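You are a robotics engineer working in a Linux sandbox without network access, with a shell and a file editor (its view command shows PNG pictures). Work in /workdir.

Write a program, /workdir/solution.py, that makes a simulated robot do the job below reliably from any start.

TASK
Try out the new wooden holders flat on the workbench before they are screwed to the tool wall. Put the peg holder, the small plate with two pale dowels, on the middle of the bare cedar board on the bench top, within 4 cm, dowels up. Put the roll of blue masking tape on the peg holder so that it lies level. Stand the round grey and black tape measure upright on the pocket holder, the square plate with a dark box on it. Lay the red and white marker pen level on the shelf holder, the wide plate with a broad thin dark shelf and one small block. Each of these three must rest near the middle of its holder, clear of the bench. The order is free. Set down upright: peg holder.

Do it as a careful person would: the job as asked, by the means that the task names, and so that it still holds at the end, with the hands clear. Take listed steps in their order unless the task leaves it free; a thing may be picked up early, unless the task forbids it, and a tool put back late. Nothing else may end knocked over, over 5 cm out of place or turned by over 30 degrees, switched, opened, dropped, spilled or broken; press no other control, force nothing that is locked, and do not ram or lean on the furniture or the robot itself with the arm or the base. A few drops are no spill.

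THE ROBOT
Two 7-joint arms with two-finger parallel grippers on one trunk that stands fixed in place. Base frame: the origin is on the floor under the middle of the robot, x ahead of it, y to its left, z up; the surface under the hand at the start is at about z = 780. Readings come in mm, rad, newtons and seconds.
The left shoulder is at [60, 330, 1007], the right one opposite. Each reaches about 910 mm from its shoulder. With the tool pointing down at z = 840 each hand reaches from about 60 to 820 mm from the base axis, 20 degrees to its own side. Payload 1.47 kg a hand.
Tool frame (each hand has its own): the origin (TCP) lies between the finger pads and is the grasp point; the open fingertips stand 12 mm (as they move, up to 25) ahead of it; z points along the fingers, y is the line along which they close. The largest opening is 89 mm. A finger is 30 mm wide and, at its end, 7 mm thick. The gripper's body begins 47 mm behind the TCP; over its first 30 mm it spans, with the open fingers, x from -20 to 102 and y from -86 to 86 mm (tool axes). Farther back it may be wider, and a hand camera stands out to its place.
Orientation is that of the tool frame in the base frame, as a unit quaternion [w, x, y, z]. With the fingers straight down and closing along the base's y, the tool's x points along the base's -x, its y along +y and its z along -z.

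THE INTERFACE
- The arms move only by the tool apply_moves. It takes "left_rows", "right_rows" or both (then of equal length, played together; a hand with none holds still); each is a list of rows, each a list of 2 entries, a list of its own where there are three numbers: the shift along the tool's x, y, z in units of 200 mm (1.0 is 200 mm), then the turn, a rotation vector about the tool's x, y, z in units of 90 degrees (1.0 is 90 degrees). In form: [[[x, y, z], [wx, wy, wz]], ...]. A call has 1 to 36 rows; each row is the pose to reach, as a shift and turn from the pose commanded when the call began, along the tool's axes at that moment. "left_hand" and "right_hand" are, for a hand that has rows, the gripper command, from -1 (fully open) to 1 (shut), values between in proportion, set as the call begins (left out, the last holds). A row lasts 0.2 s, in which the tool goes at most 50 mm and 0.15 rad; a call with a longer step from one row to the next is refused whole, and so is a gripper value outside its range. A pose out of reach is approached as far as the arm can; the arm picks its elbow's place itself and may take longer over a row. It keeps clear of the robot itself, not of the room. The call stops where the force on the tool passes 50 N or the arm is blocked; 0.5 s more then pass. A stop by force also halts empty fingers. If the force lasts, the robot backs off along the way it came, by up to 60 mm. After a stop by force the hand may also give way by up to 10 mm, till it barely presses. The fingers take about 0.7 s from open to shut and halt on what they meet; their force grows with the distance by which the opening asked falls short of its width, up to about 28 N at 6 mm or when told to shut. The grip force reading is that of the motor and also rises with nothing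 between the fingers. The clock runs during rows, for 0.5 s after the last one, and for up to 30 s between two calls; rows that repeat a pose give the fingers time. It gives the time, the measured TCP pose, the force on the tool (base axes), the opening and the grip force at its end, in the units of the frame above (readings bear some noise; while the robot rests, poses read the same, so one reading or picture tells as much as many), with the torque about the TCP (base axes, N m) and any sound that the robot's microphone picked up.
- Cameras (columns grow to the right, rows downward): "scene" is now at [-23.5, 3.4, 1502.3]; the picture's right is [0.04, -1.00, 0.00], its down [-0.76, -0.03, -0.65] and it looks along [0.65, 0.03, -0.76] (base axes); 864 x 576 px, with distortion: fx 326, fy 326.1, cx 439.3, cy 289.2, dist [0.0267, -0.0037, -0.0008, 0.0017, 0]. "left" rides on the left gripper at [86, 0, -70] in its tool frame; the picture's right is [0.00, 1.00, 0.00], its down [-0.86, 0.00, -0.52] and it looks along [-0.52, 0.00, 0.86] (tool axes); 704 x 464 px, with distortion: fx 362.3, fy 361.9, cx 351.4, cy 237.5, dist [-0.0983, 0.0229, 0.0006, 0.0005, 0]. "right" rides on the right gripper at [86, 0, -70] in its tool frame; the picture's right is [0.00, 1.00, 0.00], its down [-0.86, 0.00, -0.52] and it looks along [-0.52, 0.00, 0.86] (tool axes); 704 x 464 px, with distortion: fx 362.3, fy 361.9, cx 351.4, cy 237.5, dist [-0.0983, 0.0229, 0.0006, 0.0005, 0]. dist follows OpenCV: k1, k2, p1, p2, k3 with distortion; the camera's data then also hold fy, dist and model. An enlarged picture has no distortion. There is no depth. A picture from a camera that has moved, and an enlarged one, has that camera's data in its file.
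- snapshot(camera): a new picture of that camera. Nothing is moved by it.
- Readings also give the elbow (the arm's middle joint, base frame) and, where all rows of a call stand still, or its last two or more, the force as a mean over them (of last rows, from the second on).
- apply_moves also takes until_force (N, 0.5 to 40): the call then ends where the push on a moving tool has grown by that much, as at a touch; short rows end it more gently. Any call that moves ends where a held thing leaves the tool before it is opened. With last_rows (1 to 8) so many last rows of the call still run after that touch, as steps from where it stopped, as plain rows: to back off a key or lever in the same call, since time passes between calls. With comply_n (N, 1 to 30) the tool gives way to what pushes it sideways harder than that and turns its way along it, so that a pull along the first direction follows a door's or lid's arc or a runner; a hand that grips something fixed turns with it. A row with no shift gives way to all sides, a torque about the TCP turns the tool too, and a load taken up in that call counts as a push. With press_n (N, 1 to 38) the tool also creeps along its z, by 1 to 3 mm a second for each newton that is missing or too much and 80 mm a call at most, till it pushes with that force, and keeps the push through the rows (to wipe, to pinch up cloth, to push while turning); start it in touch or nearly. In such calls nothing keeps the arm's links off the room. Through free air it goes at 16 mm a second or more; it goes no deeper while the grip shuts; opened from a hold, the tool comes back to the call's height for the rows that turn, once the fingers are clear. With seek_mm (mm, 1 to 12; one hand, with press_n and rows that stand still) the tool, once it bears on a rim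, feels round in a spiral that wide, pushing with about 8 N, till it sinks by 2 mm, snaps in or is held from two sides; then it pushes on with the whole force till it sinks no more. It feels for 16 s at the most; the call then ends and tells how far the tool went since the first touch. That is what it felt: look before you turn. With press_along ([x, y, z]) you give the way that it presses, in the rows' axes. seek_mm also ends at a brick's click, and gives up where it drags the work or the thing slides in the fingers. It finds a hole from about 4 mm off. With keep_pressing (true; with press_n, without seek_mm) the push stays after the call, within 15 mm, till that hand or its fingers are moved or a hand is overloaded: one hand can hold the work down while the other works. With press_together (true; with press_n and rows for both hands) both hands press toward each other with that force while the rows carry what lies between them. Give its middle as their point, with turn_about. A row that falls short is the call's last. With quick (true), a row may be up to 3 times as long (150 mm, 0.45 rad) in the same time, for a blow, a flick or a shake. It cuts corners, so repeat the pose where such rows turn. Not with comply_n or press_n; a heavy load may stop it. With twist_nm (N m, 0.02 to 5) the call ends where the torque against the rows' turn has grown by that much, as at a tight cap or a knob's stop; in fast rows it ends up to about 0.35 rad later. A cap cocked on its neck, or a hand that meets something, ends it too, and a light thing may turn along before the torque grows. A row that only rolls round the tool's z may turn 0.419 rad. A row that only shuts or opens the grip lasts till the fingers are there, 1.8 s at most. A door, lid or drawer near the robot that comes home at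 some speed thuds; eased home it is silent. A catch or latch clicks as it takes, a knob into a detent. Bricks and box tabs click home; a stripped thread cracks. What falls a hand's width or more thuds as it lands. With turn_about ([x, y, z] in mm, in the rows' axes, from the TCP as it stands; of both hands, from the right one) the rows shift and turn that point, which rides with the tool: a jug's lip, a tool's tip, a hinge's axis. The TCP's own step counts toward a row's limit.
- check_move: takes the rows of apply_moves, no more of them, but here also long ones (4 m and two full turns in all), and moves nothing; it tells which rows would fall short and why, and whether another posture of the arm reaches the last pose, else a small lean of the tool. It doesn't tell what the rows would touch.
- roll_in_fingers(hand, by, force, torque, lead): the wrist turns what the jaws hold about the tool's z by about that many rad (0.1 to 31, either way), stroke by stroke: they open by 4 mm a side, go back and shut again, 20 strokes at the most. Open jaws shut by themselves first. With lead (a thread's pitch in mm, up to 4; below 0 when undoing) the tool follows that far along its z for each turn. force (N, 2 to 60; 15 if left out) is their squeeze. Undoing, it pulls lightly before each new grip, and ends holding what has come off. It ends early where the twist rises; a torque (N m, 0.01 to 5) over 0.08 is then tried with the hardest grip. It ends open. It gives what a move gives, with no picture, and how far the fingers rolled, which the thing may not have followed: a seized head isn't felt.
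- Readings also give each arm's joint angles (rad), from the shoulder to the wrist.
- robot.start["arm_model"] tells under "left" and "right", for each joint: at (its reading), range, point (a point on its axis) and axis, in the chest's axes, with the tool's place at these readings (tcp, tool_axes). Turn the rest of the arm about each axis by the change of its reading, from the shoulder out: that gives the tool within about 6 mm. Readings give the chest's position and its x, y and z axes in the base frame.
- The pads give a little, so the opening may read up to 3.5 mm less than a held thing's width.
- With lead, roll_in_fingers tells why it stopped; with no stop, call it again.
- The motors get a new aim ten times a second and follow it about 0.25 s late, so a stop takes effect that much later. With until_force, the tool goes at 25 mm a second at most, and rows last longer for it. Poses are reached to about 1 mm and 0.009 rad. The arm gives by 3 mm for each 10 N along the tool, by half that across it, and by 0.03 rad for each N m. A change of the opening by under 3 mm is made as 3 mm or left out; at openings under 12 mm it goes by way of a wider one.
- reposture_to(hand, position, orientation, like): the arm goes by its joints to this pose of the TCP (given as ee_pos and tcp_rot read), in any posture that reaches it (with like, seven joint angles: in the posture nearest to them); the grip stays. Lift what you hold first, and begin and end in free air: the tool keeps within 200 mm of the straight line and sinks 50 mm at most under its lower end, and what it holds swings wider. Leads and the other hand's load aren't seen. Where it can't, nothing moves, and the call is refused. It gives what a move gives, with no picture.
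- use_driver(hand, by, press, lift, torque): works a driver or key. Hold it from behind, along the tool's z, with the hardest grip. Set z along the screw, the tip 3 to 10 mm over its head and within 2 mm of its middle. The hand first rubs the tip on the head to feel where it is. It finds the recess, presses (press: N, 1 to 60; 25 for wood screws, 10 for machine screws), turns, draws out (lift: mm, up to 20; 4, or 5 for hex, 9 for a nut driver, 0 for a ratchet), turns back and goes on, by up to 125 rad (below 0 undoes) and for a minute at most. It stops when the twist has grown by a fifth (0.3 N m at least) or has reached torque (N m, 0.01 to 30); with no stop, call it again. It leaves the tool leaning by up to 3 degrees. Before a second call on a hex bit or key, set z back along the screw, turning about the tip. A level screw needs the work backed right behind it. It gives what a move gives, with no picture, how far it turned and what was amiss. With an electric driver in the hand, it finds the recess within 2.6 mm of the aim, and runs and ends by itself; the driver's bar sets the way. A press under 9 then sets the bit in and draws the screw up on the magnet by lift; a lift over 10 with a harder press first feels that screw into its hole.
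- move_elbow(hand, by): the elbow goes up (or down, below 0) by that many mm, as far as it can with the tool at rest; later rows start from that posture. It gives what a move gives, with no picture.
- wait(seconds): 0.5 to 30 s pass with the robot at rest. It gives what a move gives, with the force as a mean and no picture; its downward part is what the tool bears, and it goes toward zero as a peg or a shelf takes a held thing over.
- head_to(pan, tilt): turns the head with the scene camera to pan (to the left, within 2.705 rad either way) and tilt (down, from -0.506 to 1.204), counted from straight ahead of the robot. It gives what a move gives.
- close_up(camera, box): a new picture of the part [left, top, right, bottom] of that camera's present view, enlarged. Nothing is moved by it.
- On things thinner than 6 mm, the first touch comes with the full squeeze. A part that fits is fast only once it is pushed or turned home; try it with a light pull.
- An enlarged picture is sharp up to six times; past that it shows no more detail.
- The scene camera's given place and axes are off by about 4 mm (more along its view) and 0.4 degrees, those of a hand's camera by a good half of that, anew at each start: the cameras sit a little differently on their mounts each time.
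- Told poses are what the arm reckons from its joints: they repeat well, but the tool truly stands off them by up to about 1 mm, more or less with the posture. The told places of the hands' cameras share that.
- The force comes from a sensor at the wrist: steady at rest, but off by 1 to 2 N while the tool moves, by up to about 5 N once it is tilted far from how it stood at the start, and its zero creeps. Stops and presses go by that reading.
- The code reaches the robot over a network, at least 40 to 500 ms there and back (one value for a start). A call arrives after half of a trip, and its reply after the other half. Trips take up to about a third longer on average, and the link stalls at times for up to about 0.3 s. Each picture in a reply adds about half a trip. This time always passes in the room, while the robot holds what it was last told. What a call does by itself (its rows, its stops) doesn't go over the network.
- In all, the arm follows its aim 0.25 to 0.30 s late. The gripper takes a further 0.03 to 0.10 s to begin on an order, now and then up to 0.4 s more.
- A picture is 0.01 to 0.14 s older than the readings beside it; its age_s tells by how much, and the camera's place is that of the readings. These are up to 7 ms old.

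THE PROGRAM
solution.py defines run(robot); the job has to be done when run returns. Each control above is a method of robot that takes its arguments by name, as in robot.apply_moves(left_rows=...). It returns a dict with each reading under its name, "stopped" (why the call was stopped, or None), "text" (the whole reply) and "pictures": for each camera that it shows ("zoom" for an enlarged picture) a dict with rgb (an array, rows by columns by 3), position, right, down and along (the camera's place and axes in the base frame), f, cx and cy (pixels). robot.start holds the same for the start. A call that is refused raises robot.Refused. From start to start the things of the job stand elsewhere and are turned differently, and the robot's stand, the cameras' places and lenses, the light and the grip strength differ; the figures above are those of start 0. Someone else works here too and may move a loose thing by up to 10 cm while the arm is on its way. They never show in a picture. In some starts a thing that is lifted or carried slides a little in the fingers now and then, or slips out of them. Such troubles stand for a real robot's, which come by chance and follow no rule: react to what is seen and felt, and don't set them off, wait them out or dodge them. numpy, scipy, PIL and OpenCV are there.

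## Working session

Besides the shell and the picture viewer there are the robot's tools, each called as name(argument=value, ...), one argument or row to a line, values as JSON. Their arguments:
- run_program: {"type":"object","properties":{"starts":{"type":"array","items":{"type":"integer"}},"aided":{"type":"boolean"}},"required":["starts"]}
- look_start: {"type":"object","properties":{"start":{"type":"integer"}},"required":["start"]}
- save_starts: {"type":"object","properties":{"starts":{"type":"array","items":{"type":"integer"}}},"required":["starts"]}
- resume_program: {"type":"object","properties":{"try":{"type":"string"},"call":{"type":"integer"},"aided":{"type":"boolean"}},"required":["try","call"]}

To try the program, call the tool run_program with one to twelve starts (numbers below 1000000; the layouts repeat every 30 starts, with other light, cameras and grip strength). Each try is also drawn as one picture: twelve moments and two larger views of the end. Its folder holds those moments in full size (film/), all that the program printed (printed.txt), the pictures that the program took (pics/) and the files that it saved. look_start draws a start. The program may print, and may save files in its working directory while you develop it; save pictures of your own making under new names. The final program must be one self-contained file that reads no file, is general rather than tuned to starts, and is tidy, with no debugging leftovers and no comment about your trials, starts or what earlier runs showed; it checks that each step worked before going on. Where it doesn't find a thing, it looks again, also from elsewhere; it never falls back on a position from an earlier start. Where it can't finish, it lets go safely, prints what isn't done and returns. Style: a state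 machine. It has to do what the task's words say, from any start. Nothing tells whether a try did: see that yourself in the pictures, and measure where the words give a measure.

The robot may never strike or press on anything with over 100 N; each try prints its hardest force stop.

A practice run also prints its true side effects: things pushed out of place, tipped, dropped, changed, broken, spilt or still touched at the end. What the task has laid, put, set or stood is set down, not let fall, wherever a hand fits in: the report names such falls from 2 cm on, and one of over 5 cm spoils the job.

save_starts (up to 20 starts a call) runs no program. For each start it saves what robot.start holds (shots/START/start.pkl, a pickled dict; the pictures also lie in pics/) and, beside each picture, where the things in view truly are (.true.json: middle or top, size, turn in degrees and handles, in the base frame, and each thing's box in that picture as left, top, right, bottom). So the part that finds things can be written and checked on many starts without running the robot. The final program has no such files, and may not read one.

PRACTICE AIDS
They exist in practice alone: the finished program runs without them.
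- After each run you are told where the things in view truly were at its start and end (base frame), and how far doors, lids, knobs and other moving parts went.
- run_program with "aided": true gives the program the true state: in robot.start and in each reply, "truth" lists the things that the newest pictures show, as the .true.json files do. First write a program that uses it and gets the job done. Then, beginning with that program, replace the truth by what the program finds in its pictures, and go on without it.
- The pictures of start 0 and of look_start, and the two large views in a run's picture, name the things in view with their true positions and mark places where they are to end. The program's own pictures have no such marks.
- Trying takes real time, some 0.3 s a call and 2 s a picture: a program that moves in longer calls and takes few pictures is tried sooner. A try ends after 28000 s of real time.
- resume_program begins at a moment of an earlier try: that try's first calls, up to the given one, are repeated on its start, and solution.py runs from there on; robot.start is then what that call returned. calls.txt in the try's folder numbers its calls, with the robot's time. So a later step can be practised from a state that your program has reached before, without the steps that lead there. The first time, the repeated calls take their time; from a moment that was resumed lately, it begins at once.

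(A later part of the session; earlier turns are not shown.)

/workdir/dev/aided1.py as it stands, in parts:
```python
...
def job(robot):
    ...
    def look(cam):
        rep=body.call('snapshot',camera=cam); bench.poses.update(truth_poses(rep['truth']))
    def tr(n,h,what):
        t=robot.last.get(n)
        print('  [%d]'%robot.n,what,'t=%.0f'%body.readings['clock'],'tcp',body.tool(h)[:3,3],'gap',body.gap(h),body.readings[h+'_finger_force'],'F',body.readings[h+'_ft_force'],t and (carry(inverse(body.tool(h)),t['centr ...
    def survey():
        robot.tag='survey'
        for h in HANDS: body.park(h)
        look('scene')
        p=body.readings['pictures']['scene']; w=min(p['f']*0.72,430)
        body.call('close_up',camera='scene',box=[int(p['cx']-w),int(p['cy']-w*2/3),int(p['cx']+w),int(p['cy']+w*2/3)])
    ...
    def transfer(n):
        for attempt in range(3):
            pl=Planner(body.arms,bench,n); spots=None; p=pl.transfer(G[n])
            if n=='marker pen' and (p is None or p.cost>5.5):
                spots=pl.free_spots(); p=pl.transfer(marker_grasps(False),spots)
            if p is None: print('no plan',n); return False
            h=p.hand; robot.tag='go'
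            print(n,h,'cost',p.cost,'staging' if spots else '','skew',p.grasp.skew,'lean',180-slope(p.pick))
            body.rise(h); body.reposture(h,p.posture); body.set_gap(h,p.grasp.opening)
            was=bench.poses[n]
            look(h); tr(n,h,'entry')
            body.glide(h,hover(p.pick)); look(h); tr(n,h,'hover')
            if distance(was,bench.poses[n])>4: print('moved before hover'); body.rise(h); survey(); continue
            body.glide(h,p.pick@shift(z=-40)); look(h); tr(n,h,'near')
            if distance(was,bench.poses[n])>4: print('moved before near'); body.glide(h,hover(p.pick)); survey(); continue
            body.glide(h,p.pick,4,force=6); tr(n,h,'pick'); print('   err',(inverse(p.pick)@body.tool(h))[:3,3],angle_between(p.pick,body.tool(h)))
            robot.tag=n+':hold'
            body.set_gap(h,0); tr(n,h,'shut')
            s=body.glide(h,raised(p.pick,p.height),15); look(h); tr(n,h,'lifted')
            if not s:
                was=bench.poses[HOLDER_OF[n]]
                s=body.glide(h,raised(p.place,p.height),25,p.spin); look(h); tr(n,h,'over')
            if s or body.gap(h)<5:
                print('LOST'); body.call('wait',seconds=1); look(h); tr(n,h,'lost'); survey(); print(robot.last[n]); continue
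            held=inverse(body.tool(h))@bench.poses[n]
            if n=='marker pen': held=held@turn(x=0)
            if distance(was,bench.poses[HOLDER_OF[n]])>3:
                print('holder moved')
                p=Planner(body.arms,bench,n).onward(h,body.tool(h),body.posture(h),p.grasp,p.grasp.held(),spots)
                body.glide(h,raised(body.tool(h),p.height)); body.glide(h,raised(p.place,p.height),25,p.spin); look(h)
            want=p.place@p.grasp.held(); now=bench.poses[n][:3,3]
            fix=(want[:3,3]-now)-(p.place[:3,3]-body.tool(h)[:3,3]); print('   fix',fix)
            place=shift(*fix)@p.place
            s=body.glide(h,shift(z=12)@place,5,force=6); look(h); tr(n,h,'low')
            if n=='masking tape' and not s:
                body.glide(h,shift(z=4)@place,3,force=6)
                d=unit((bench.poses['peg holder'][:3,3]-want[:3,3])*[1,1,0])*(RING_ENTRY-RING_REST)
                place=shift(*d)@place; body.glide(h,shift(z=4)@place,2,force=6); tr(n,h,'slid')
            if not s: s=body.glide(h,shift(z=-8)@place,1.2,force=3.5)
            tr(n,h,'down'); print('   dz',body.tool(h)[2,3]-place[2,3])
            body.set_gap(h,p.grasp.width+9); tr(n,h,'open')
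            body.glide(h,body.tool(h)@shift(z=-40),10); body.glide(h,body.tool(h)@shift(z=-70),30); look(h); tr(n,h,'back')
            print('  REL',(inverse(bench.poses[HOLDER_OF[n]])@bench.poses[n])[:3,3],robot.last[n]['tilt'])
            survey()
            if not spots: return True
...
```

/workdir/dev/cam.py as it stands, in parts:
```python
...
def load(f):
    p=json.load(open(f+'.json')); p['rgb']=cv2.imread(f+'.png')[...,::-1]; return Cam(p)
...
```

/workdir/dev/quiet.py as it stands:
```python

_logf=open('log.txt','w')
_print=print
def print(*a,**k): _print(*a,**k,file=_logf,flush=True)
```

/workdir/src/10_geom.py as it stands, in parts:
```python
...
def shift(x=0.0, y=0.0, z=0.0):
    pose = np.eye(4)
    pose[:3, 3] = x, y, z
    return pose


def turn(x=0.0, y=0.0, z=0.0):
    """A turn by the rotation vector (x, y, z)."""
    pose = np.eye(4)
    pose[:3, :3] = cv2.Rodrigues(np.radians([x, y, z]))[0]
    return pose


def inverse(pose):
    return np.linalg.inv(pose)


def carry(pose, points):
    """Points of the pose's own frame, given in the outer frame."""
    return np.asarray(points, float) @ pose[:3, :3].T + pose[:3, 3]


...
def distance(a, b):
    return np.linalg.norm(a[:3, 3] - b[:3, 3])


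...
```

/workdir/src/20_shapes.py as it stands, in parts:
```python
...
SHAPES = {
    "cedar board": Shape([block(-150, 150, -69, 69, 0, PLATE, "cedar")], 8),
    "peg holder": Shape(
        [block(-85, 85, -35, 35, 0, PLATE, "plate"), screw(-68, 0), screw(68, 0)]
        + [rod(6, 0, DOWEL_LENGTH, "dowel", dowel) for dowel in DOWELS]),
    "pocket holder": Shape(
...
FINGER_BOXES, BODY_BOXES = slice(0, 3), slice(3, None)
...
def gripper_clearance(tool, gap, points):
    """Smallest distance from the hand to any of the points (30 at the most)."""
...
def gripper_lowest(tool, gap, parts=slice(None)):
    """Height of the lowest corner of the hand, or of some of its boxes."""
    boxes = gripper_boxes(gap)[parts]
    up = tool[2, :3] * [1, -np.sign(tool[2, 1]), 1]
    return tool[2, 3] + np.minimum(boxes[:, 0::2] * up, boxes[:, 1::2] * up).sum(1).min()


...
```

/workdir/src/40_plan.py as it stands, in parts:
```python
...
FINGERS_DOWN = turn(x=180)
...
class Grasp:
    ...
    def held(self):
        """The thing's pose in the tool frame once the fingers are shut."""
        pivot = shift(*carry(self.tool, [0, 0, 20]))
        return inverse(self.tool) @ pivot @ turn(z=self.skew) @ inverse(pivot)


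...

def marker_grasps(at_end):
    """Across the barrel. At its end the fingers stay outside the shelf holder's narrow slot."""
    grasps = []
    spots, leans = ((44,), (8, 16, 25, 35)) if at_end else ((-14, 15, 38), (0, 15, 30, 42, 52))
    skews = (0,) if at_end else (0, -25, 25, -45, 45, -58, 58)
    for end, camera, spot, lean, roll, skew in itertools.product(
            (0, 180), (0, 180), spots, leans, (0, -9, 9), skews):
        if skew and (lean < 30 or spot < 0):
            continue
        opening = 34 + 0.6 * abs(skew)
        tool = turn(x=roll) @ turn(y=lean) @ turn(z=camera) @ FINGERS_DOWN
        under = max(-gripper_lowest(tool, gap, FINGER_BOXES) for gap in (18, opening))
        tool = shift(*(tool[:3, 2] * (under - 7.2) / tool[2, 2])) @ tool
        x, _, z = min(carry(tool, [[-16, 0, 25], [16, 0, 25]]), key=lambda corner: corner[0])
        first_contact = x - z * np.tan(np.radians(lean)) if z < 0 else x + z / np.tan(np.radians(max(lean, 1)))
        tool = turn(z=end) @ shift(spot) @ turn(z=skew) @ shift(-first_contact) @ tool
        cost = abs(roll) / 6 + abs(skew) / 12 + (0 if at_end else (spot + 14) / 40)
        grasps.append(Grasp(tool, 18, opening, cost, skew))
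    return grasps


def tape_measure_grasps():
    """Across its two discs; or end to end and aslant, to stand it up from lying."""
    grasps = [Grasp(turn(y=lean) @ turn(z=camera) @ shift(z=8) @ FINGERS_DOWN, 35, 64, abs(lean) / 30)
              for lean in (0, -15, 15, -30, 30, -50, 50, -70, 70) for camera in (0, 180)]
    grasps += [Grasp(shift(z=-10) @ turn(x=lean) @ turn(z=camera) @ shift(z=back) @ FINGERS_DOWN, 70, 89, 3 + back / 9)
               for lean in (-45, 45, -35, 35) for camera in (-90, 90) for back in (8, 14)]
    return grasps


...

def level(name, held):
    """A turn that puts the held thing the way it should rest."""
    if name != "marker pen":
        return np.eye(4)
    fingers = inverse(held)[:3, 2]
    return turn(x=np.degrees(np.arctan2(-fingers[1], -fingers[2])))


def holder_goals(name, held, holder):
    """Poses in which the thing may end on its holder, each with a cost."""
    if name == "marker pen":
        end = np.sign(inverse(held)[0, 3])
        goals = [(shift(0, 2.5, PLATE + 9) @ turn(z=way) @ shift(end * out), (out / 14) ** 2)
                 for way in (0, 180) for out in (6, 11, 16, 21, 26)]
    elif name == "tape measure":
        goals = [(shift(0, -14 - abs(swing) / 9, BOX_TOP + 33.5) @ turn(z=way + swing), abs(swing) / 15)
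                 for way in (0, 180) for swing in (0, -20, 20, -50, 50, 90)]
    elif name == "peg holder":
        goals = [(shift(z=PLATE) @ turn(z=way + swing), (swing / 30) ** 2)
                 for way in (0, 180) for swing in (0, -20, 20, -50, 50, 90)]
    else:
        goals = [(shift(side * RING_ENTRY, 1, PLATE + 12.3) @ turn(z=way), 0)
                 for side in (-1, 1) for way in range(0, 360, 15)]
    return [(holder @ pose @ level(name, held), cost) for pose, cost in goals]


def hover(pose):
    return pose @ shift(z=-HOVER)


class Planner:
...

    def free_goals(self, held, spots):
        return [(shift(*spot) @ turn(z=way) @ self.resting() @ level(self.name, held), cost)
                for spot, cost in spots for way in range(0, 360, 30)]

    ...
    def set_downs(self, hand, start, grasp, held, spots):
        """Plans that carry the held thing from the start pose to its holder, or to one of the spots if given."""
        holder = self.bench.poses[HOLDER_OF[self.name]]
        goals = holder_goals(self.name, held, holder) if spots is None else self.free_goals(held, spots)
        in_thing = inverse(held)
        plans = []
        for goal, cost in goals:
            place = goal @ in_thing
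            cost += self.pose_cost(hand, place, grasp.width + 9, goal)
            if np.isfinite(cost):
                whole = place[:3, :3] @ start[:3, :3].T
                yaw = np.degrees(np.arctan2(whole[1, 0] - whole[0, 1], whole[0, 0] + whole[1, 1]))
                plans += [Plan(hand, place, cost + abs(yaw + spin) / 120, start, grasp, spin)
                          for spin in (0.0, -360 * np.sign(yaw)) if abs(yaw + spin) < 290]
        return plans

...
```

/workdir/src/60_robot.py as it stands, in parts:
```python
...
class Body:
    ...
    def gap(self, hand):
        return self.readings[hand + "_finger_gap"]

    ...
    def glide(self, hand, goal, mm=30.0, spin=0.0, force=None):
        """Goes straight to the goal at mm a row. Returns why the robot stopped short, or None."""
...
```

View /workdir/v/a.png

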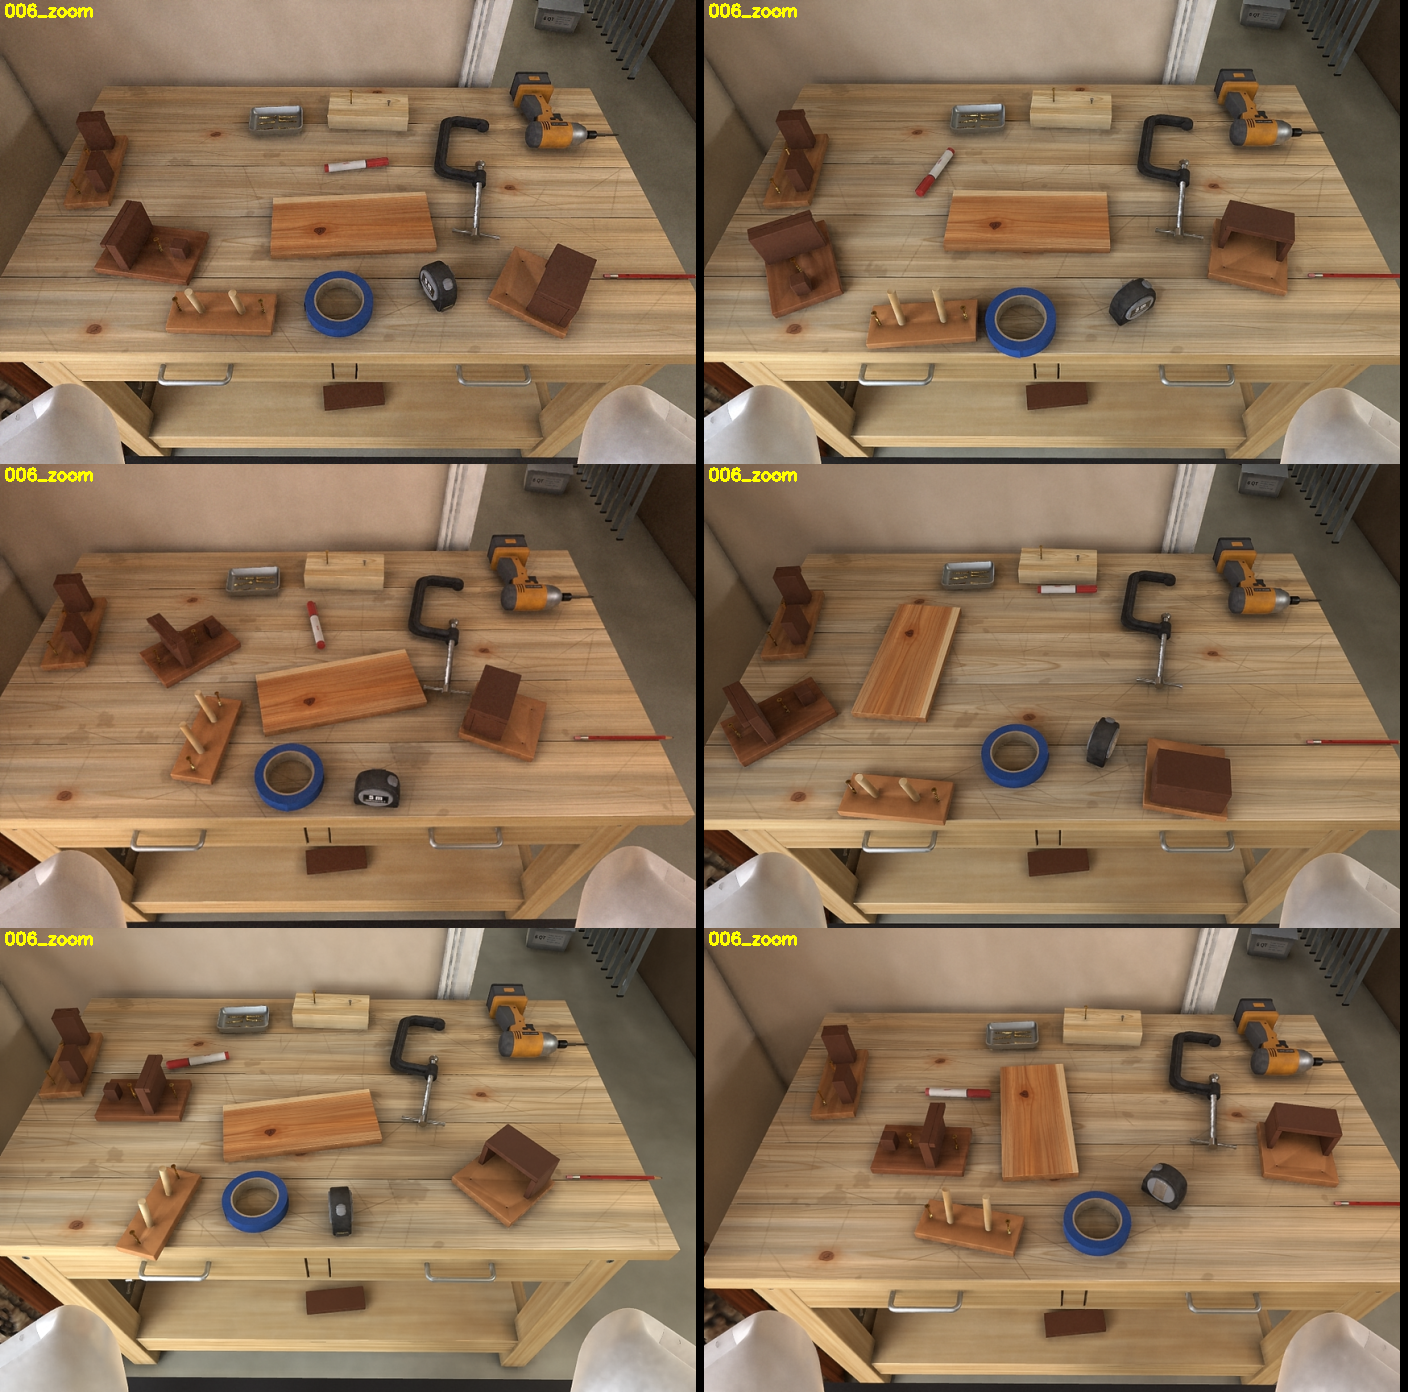

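View /workdir/v/b.png

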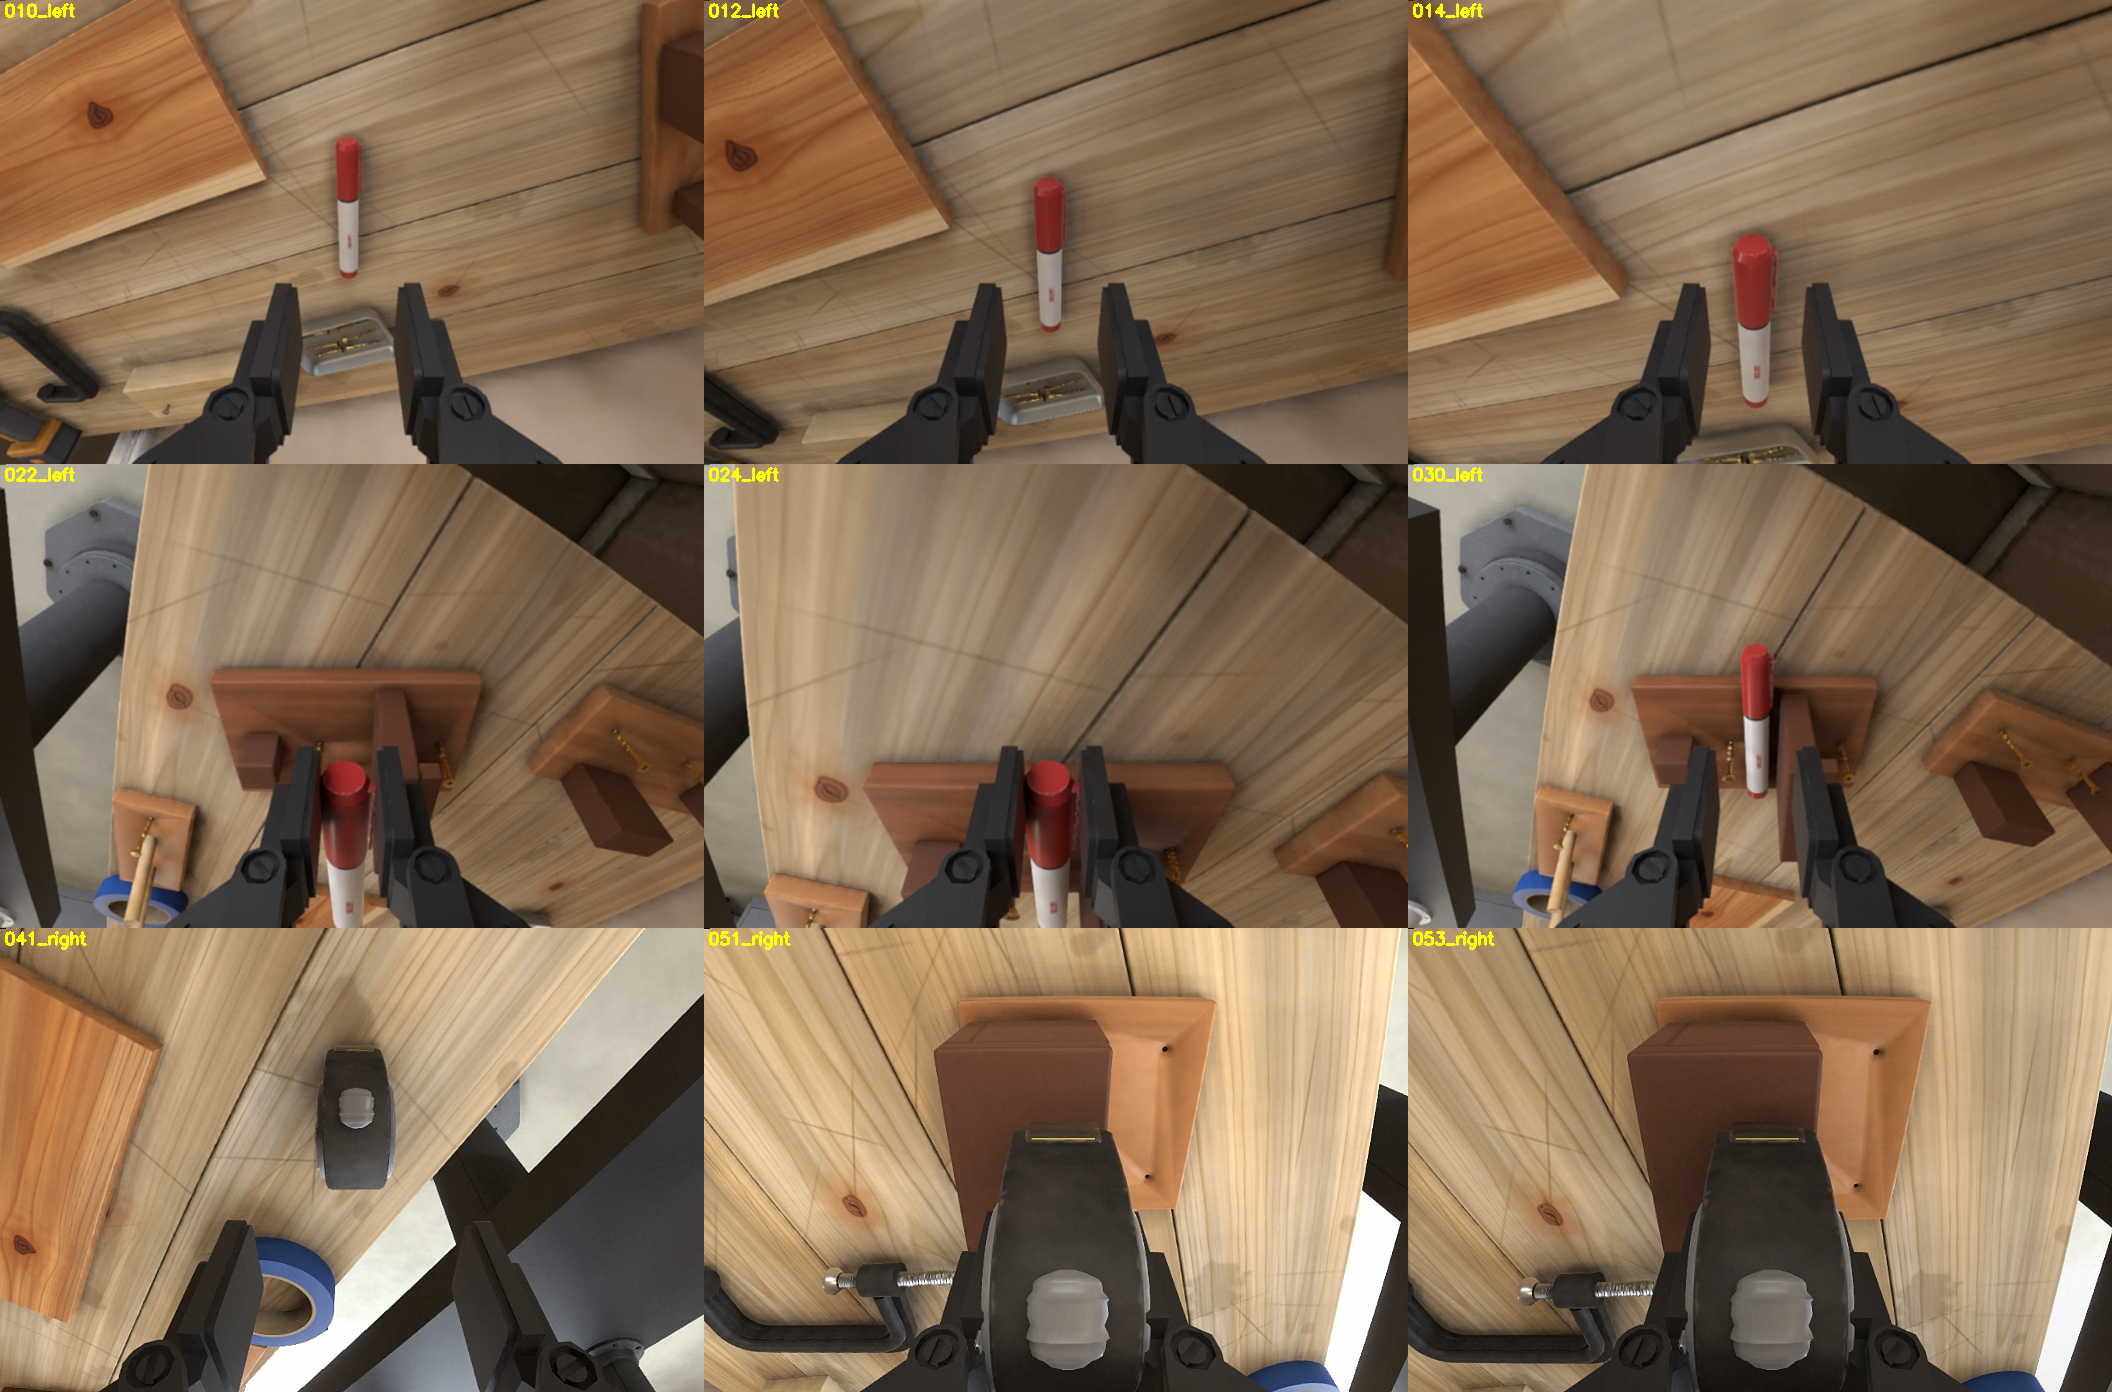

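```bash
cd /workdir; python3 - <<'E'
import re
p='src/40_plan.py'; s=open(p).read()
a=s.index('def marker_grasps'); b=s.index('def tape_measure_grasps')
s=s[:a]+'''def marker_grasp(spot, lean, roll, skew, camera):
    """Across the barrel, the pads beginning at the spot and reaching almost down to what it lies on."""
    tool = turn(x=roll) @ turn(y=lean) @ turn(z=camera) @ FINGERS_DOWN
    for opening in (28, 34, 44, 54, 64, 74) if roll else (34, 44, 54, 64, 74):
        under = max(-gripper_lowest(tool, gap, FINGER_BOXES) for gap in (18, opening))
        sunk = shift(*(tool[:3, 2] * (under - 7.6) / tool[2, 2])) @ tool
        x, _, z = min(carry(sunk, [[-16, 0, 25], [16, 0, 25]]), key=lambda corner: corner[0])
        first = x - z * np.tan(np.radians(lean)) if z < 0 else x + z / np.tan(np.radians(max(lean, 1)))
        pose = shift(spot + 8) @ turn(z=skew) @ shift(-8 - first) @ sunk
        if min(gripper_clearance(pose @ shift(z=-back), opening, SHAPES["marker pen"].points)
               for back in (0, 8, 16)) > 4.5:
            return Grasp(pose, 18, opening, (roll / 9) ** 2 + abs(skew) / 7, skew)
    return None


@functools.lru_cache(maxsize=None)
def marker_grasps(at_end):
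    """At its end the fingers stay outside the shelf holder's narrow slot; other grasps serve to fetch it nearer."""
    if at_end:
        choices = (42,), (8, 16, 25, 35), (0, -8, 8), (0,)
    else:
        choices = (-14, 15, 36), (0, 15, 30, 42, 52), (0, -8, 8, -15, 15), (0, -15, 15, -28, 28, -42, 42)
    grasps = []
    for spot, lean, roll, skew, camera in itertools.product(*choices, (0, 180)):
        grasp = None if skew and lean < 30 else marker_grasp(spot, lean, roll, skew, camera)
        if grasp:
            cost = grasp.cost + (0 if at_end else (spot + 14) / 40)
            grasps += [replace(grasp, tool=turn(z=end) @ grasp.tool, cost=cost) for end in (0, 180)]
    return grasps


'''+s[b:]
a=s.index('def level('); b=s.index('def holder_goals')
s=s[:a]+s[b:]
s=s.replace(' @ level(name, held)','').replace(' @ level(self.name, held)','')
s=s.replace('def free_goals(self, held, spots)','def free_goals(self, spots)').replace('self.free_goals(held, spots)','self.free_goals(spots)')
open(p,'w').write(s)
s=open('dev/aided1.py').read()
s=s.replace("body.glide(h,p.pick,4,force=6); tr(n,h,'pick')","body.glide(h,p.pick,4,force=6); look(h); tr(n,h,'pick')")
s=s.replace("""            robot.tag=n+':hold'
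""","""            if distance(was,bench.poses[n])>4: print('moved before pick'); body.glide(h,hover(p.pick)); survey(); continue
            robot.tag=n+':hold'
""")
s=s.replace("for attempt in range(3)","for attempt in range(5)").replace("p.cost>5.5","p.cost>6.5")
s=s.replace("""            held=inverse(body.tool(h))@bench.poses[n]
""","""            print('   INHAND',(inverse(p.grasp.held())@inverse(body.tool(h))@bench.poses[n])[:3,3],'tilt',robot.last[n]['tilt'])
""").replace("            if n=='marker pen': held=held@turn(x=0)\n","")
s=s.replace("""            tr(n,h,'down');""","""            if body.gap(h)<5: print('LOST late'); survey(); print(robot.last[n]); continue
            tr(n,h,'down');""")
open('dev/aided1.py','w').write(s)
E
time python3 dev/tplan.py | grep marker; python3 -c "
import json
for t in json.load(open('/workdir/shots/4/pics/000_scene.true.json'))['things']: print(t)
" | cut -c1-200
cd src; cat 10_geom.py 20_shapes.py 30_arm.py 40_plan.py 60_robot.py ../dev/quiet.py ../dev/spy.py ../dev/aided1.py > ../solution.py
```

```text
{'cedar board': (1740, 228), 'peg holder': (1822, 708), 'pocket holder': (3570, 468), 'shelf holder': (3275, 458), 'masking tape': (1230, 482), 'tape measure': (1300, 392), 'marker pen': (558, 624)}
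0 marker pen left cost 3.9 lean 8/8 skew 0 spin 0 h 916 spare 34 [21.   2.5 25. ] [698.1 389.1 805. ] 0.8
1 marker pen left cost 4.2 lean 16/16 skew 0 spin 0 h 917 spare 45 [-21.    2.5  25. ] [475.6 361.8 805. ] 0.7
2 marker pen left cost 3.3 lean 8/8 skew 0 spin 0 h 916 spare 170 [-21.    2.5  25. ] [457. 460. 805.] 0.8
3 marker pen left cost 3.1 lean 8/8 skew 0 spin 0 h 916 spare 72 [-21.    2.5  25. ] [650.5 311.1 805. ] 0.7
4 marker pen right cost 12.8 lean 43/43 skew -42 spin 0 h 836 spare 15 [-195.5 -321.6    8.6] [554.  125.  788.6] 1.3
4 marker pen left cost 3.1 lean 8/8 skew 0 spin 0 h 916 spare 167 [21.   2.5 25. ] [511.5 512.4 805. ] 0.8
5 marker pen left cost 4.7 lean 15/15 skew 0 spin 0 h 919 spare 35 [ 73.7 276.8  24.6] [616.3 148.2 804.6] 2.8
5 marker pen left cost 3.4 lean 8/8 skew 0 spin 0 h 916 spare 203 [21.   2.5 25. ] [669.  422.5 805. ] 0.5
6 marker pen left cost 3.7 lean 8/8 skew 0 spin 0 h 916 spare 60 [-21.    2.5  25. ] [585.9 241.8 805. ] 0.9
7 marker pen right cost 8.9 lean 43/43 skew -15 spin 0 h 850 spare 24 [-196.9  -11.     8.6] [594.  250.  788.6] 2.4
7 marker pen left cost 3.2 lean 8/8 skew 0 spin 0 h 916 spare 141 [21.   2.5 25. ] [542.9 462.2 805. ] 0.8
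8 marker pen left cost 3.2 lean 8/8 skew 0 spin 0 h 916 spare 148 [-21.    2.5  25. ] [478.7 329.9 805. ] 0.8
9 marker pen left cost 4.0 lean 11/11 skew 0 spin 0 h 918 spare 39 [21.   2.5 25. ] [614.5 322.4 805. ] 0.5
10 marker pen left cost 3.9 lean 16/16 skew 0 spin 0 h 917 spare 51 [21.   2.5 25. ] [572.6 319.5 805. ] 0.8
11 marker pen left cost 3.0 lean 8/8 skew 0 spin 0 h 916 spare 165 [-21.    2.5  25. ] [483.2 334.1 805. ] 0.9
12 marker pen right cost 9.1 lean 35/35 skew 0 spin 0 h 917 spare 179 [26.   2.5 25. ] [678.  259.8 805. ] 0.2
13 marker pen right cost 13.9 lean 36/36 skew 0 spin 0 h 920 spare 100 [-26.    2.5  25. ] [532.1 358.6 805. ] 0.1
14 marker pen left cost 6.0 lean 11/11 skew 0 spin 0 h 918 spare 21 [16.   2.5 25. ] [483.8 368.  805. ] 0.5
15 marker pen right cost 9.1 lean 25/25 skew 0 spin 0 h 917 spare 76 [-26.    2.5  25. ] [502.1 373.1 805. ] 0.4
16 marker pen left cost 3.6 lean 8/8 skew 0 spin 0 h 916 spare 50 [21.   2.5 25. ] [393.4 470.3 805. ] 0.8
17 marker pen left cost 2.9 lean 8/8 skew 0 spin 0 h 916 spare 105 [-21.    2.5  25. ] [326.4 422.1 805. ] 0.9
18 marker pen left cost 3.9 lean 8/8 skew 0 spin 0 h 916 spare 87 [-21.    2.5  25. ] [596.4 364.4 805. ] 0.7
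19 marker pen left cost 4.2 lean 16/16 skew 0 spin 0 h 917 spare 38 [-21.    2.5  25. ] [503.9 422.9 805. ] 0.7
{'name': 'peg holder', 'centre': [339.0, 251.0, 826.0], 'size': [170.0, 70.0, 92.0], 'yaw': 84.0, 'tilt': 0, 'foot_top_z': [780.0, 872.0], 'box': [307, 283, 404, 339]}
{'name': 'cedar offcut', 'centre': [650.0, 286.0, 788.0], 'size': [300.0, 138.0, 16.0], 'yaw': 175.0, 'tilt': 0, 'foot_top_z': [780.0, 796.0], 'box': [326, 143, 431, 251]}
{'name': 'masking tape', 'centre': [418.0, 66.0, 792.0], 'size': [112.0, 112.0, 25.0], 'yaw': -1.0, 'tilt': 0, 'foot_top_z': [780.0, 805.0], 'box': [430, 264, 489, 319]}
{'name': 'tape measure', 'centre': [436.0, -84.0, 813.0], 'size': [72.0, 32.0, 67.0], 'yaw': -26.0, 'tilt': 1, 'foot_top_z': [780.0, 847.0], 'box': [520, 271, 556, 315]}
{'name': 'pocket holder', 'centre': [377.0, -217.0, 818.0], 'size': [130.0, 130.0, 76.0], 'yaw': -100.0, 'tilt': 0, 'foot_top_z': [780.0, 856.0], 'box': [563, 296, 655, 382]}
{'name': 'marker pen', 'centre': [863.0, -30.0, 789.0], 'size': [135.0, 20.0, 18.0], 'yaw': -89.0, 'tilt': 0, 'foot_top_z': [780.0, 798.0], 'box': [501, 143, 519, 152]}
{'name': 'shelf holder', 'centre': [497.0, 497.0, 823.0], 'size': [110.0, 170.0, 86.0], 'yaw': 40.0, 'tilt': 0, 'foot_top_z': [780.0, 866.0], 'box': [222, 191, 316, 263]}
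{'name': 'wood screw', 'centre': [346.0, 319.0, 809.0], 'size': [9.0, 9.0, 42.0], 'yaw': 121.0, 'tilt': 0, 'foot_top_z': [788.0, 830.0], 'box': [316, 288, 324, 300]}
{'name': 'wood screw', 'centre': [332.0, 183.0, 809.0], 'size': [9.0, 9.0, 42.0], 'yaw': 84.0, 'tilt': 0, 'foot_top_z': [788.0, 830.0], 'box': [385, 306, 390, 319]}
{'name': 'wood screw', 'centre': [509.0, 483.0, 809.0], 'size': [9.0, 9.0, 42.0], 'yaw': 77.0, 'tilt': 0, 'foot_top_z': [788.0, 830.0], 'box': [268, 211, 277, 225]}
{'name': 'wood screw', 'centre': [454.0, 547.0, 809.0], 'size': [9.0, 9.0, 42.0], 'yaw': 40.0, 'tilt': 0, 'foot_top_z': [788.0, 830.0], 'box': [228, 225, 238, 239]}
{'name': 'clamp screw', 'centre': [653.0, -217.0, 793.0], 'handles': [[573.0, -228.0, 793.0]], 'moves': 'turns', 'axis': [0.98, -0.21, 0.0], 'pivot': [766.0, -241.0, 793.0], 'now': -0.0, 'shut_open': 
real	0m54.801s
user	0m54.239s
sys	0m0.210s
```

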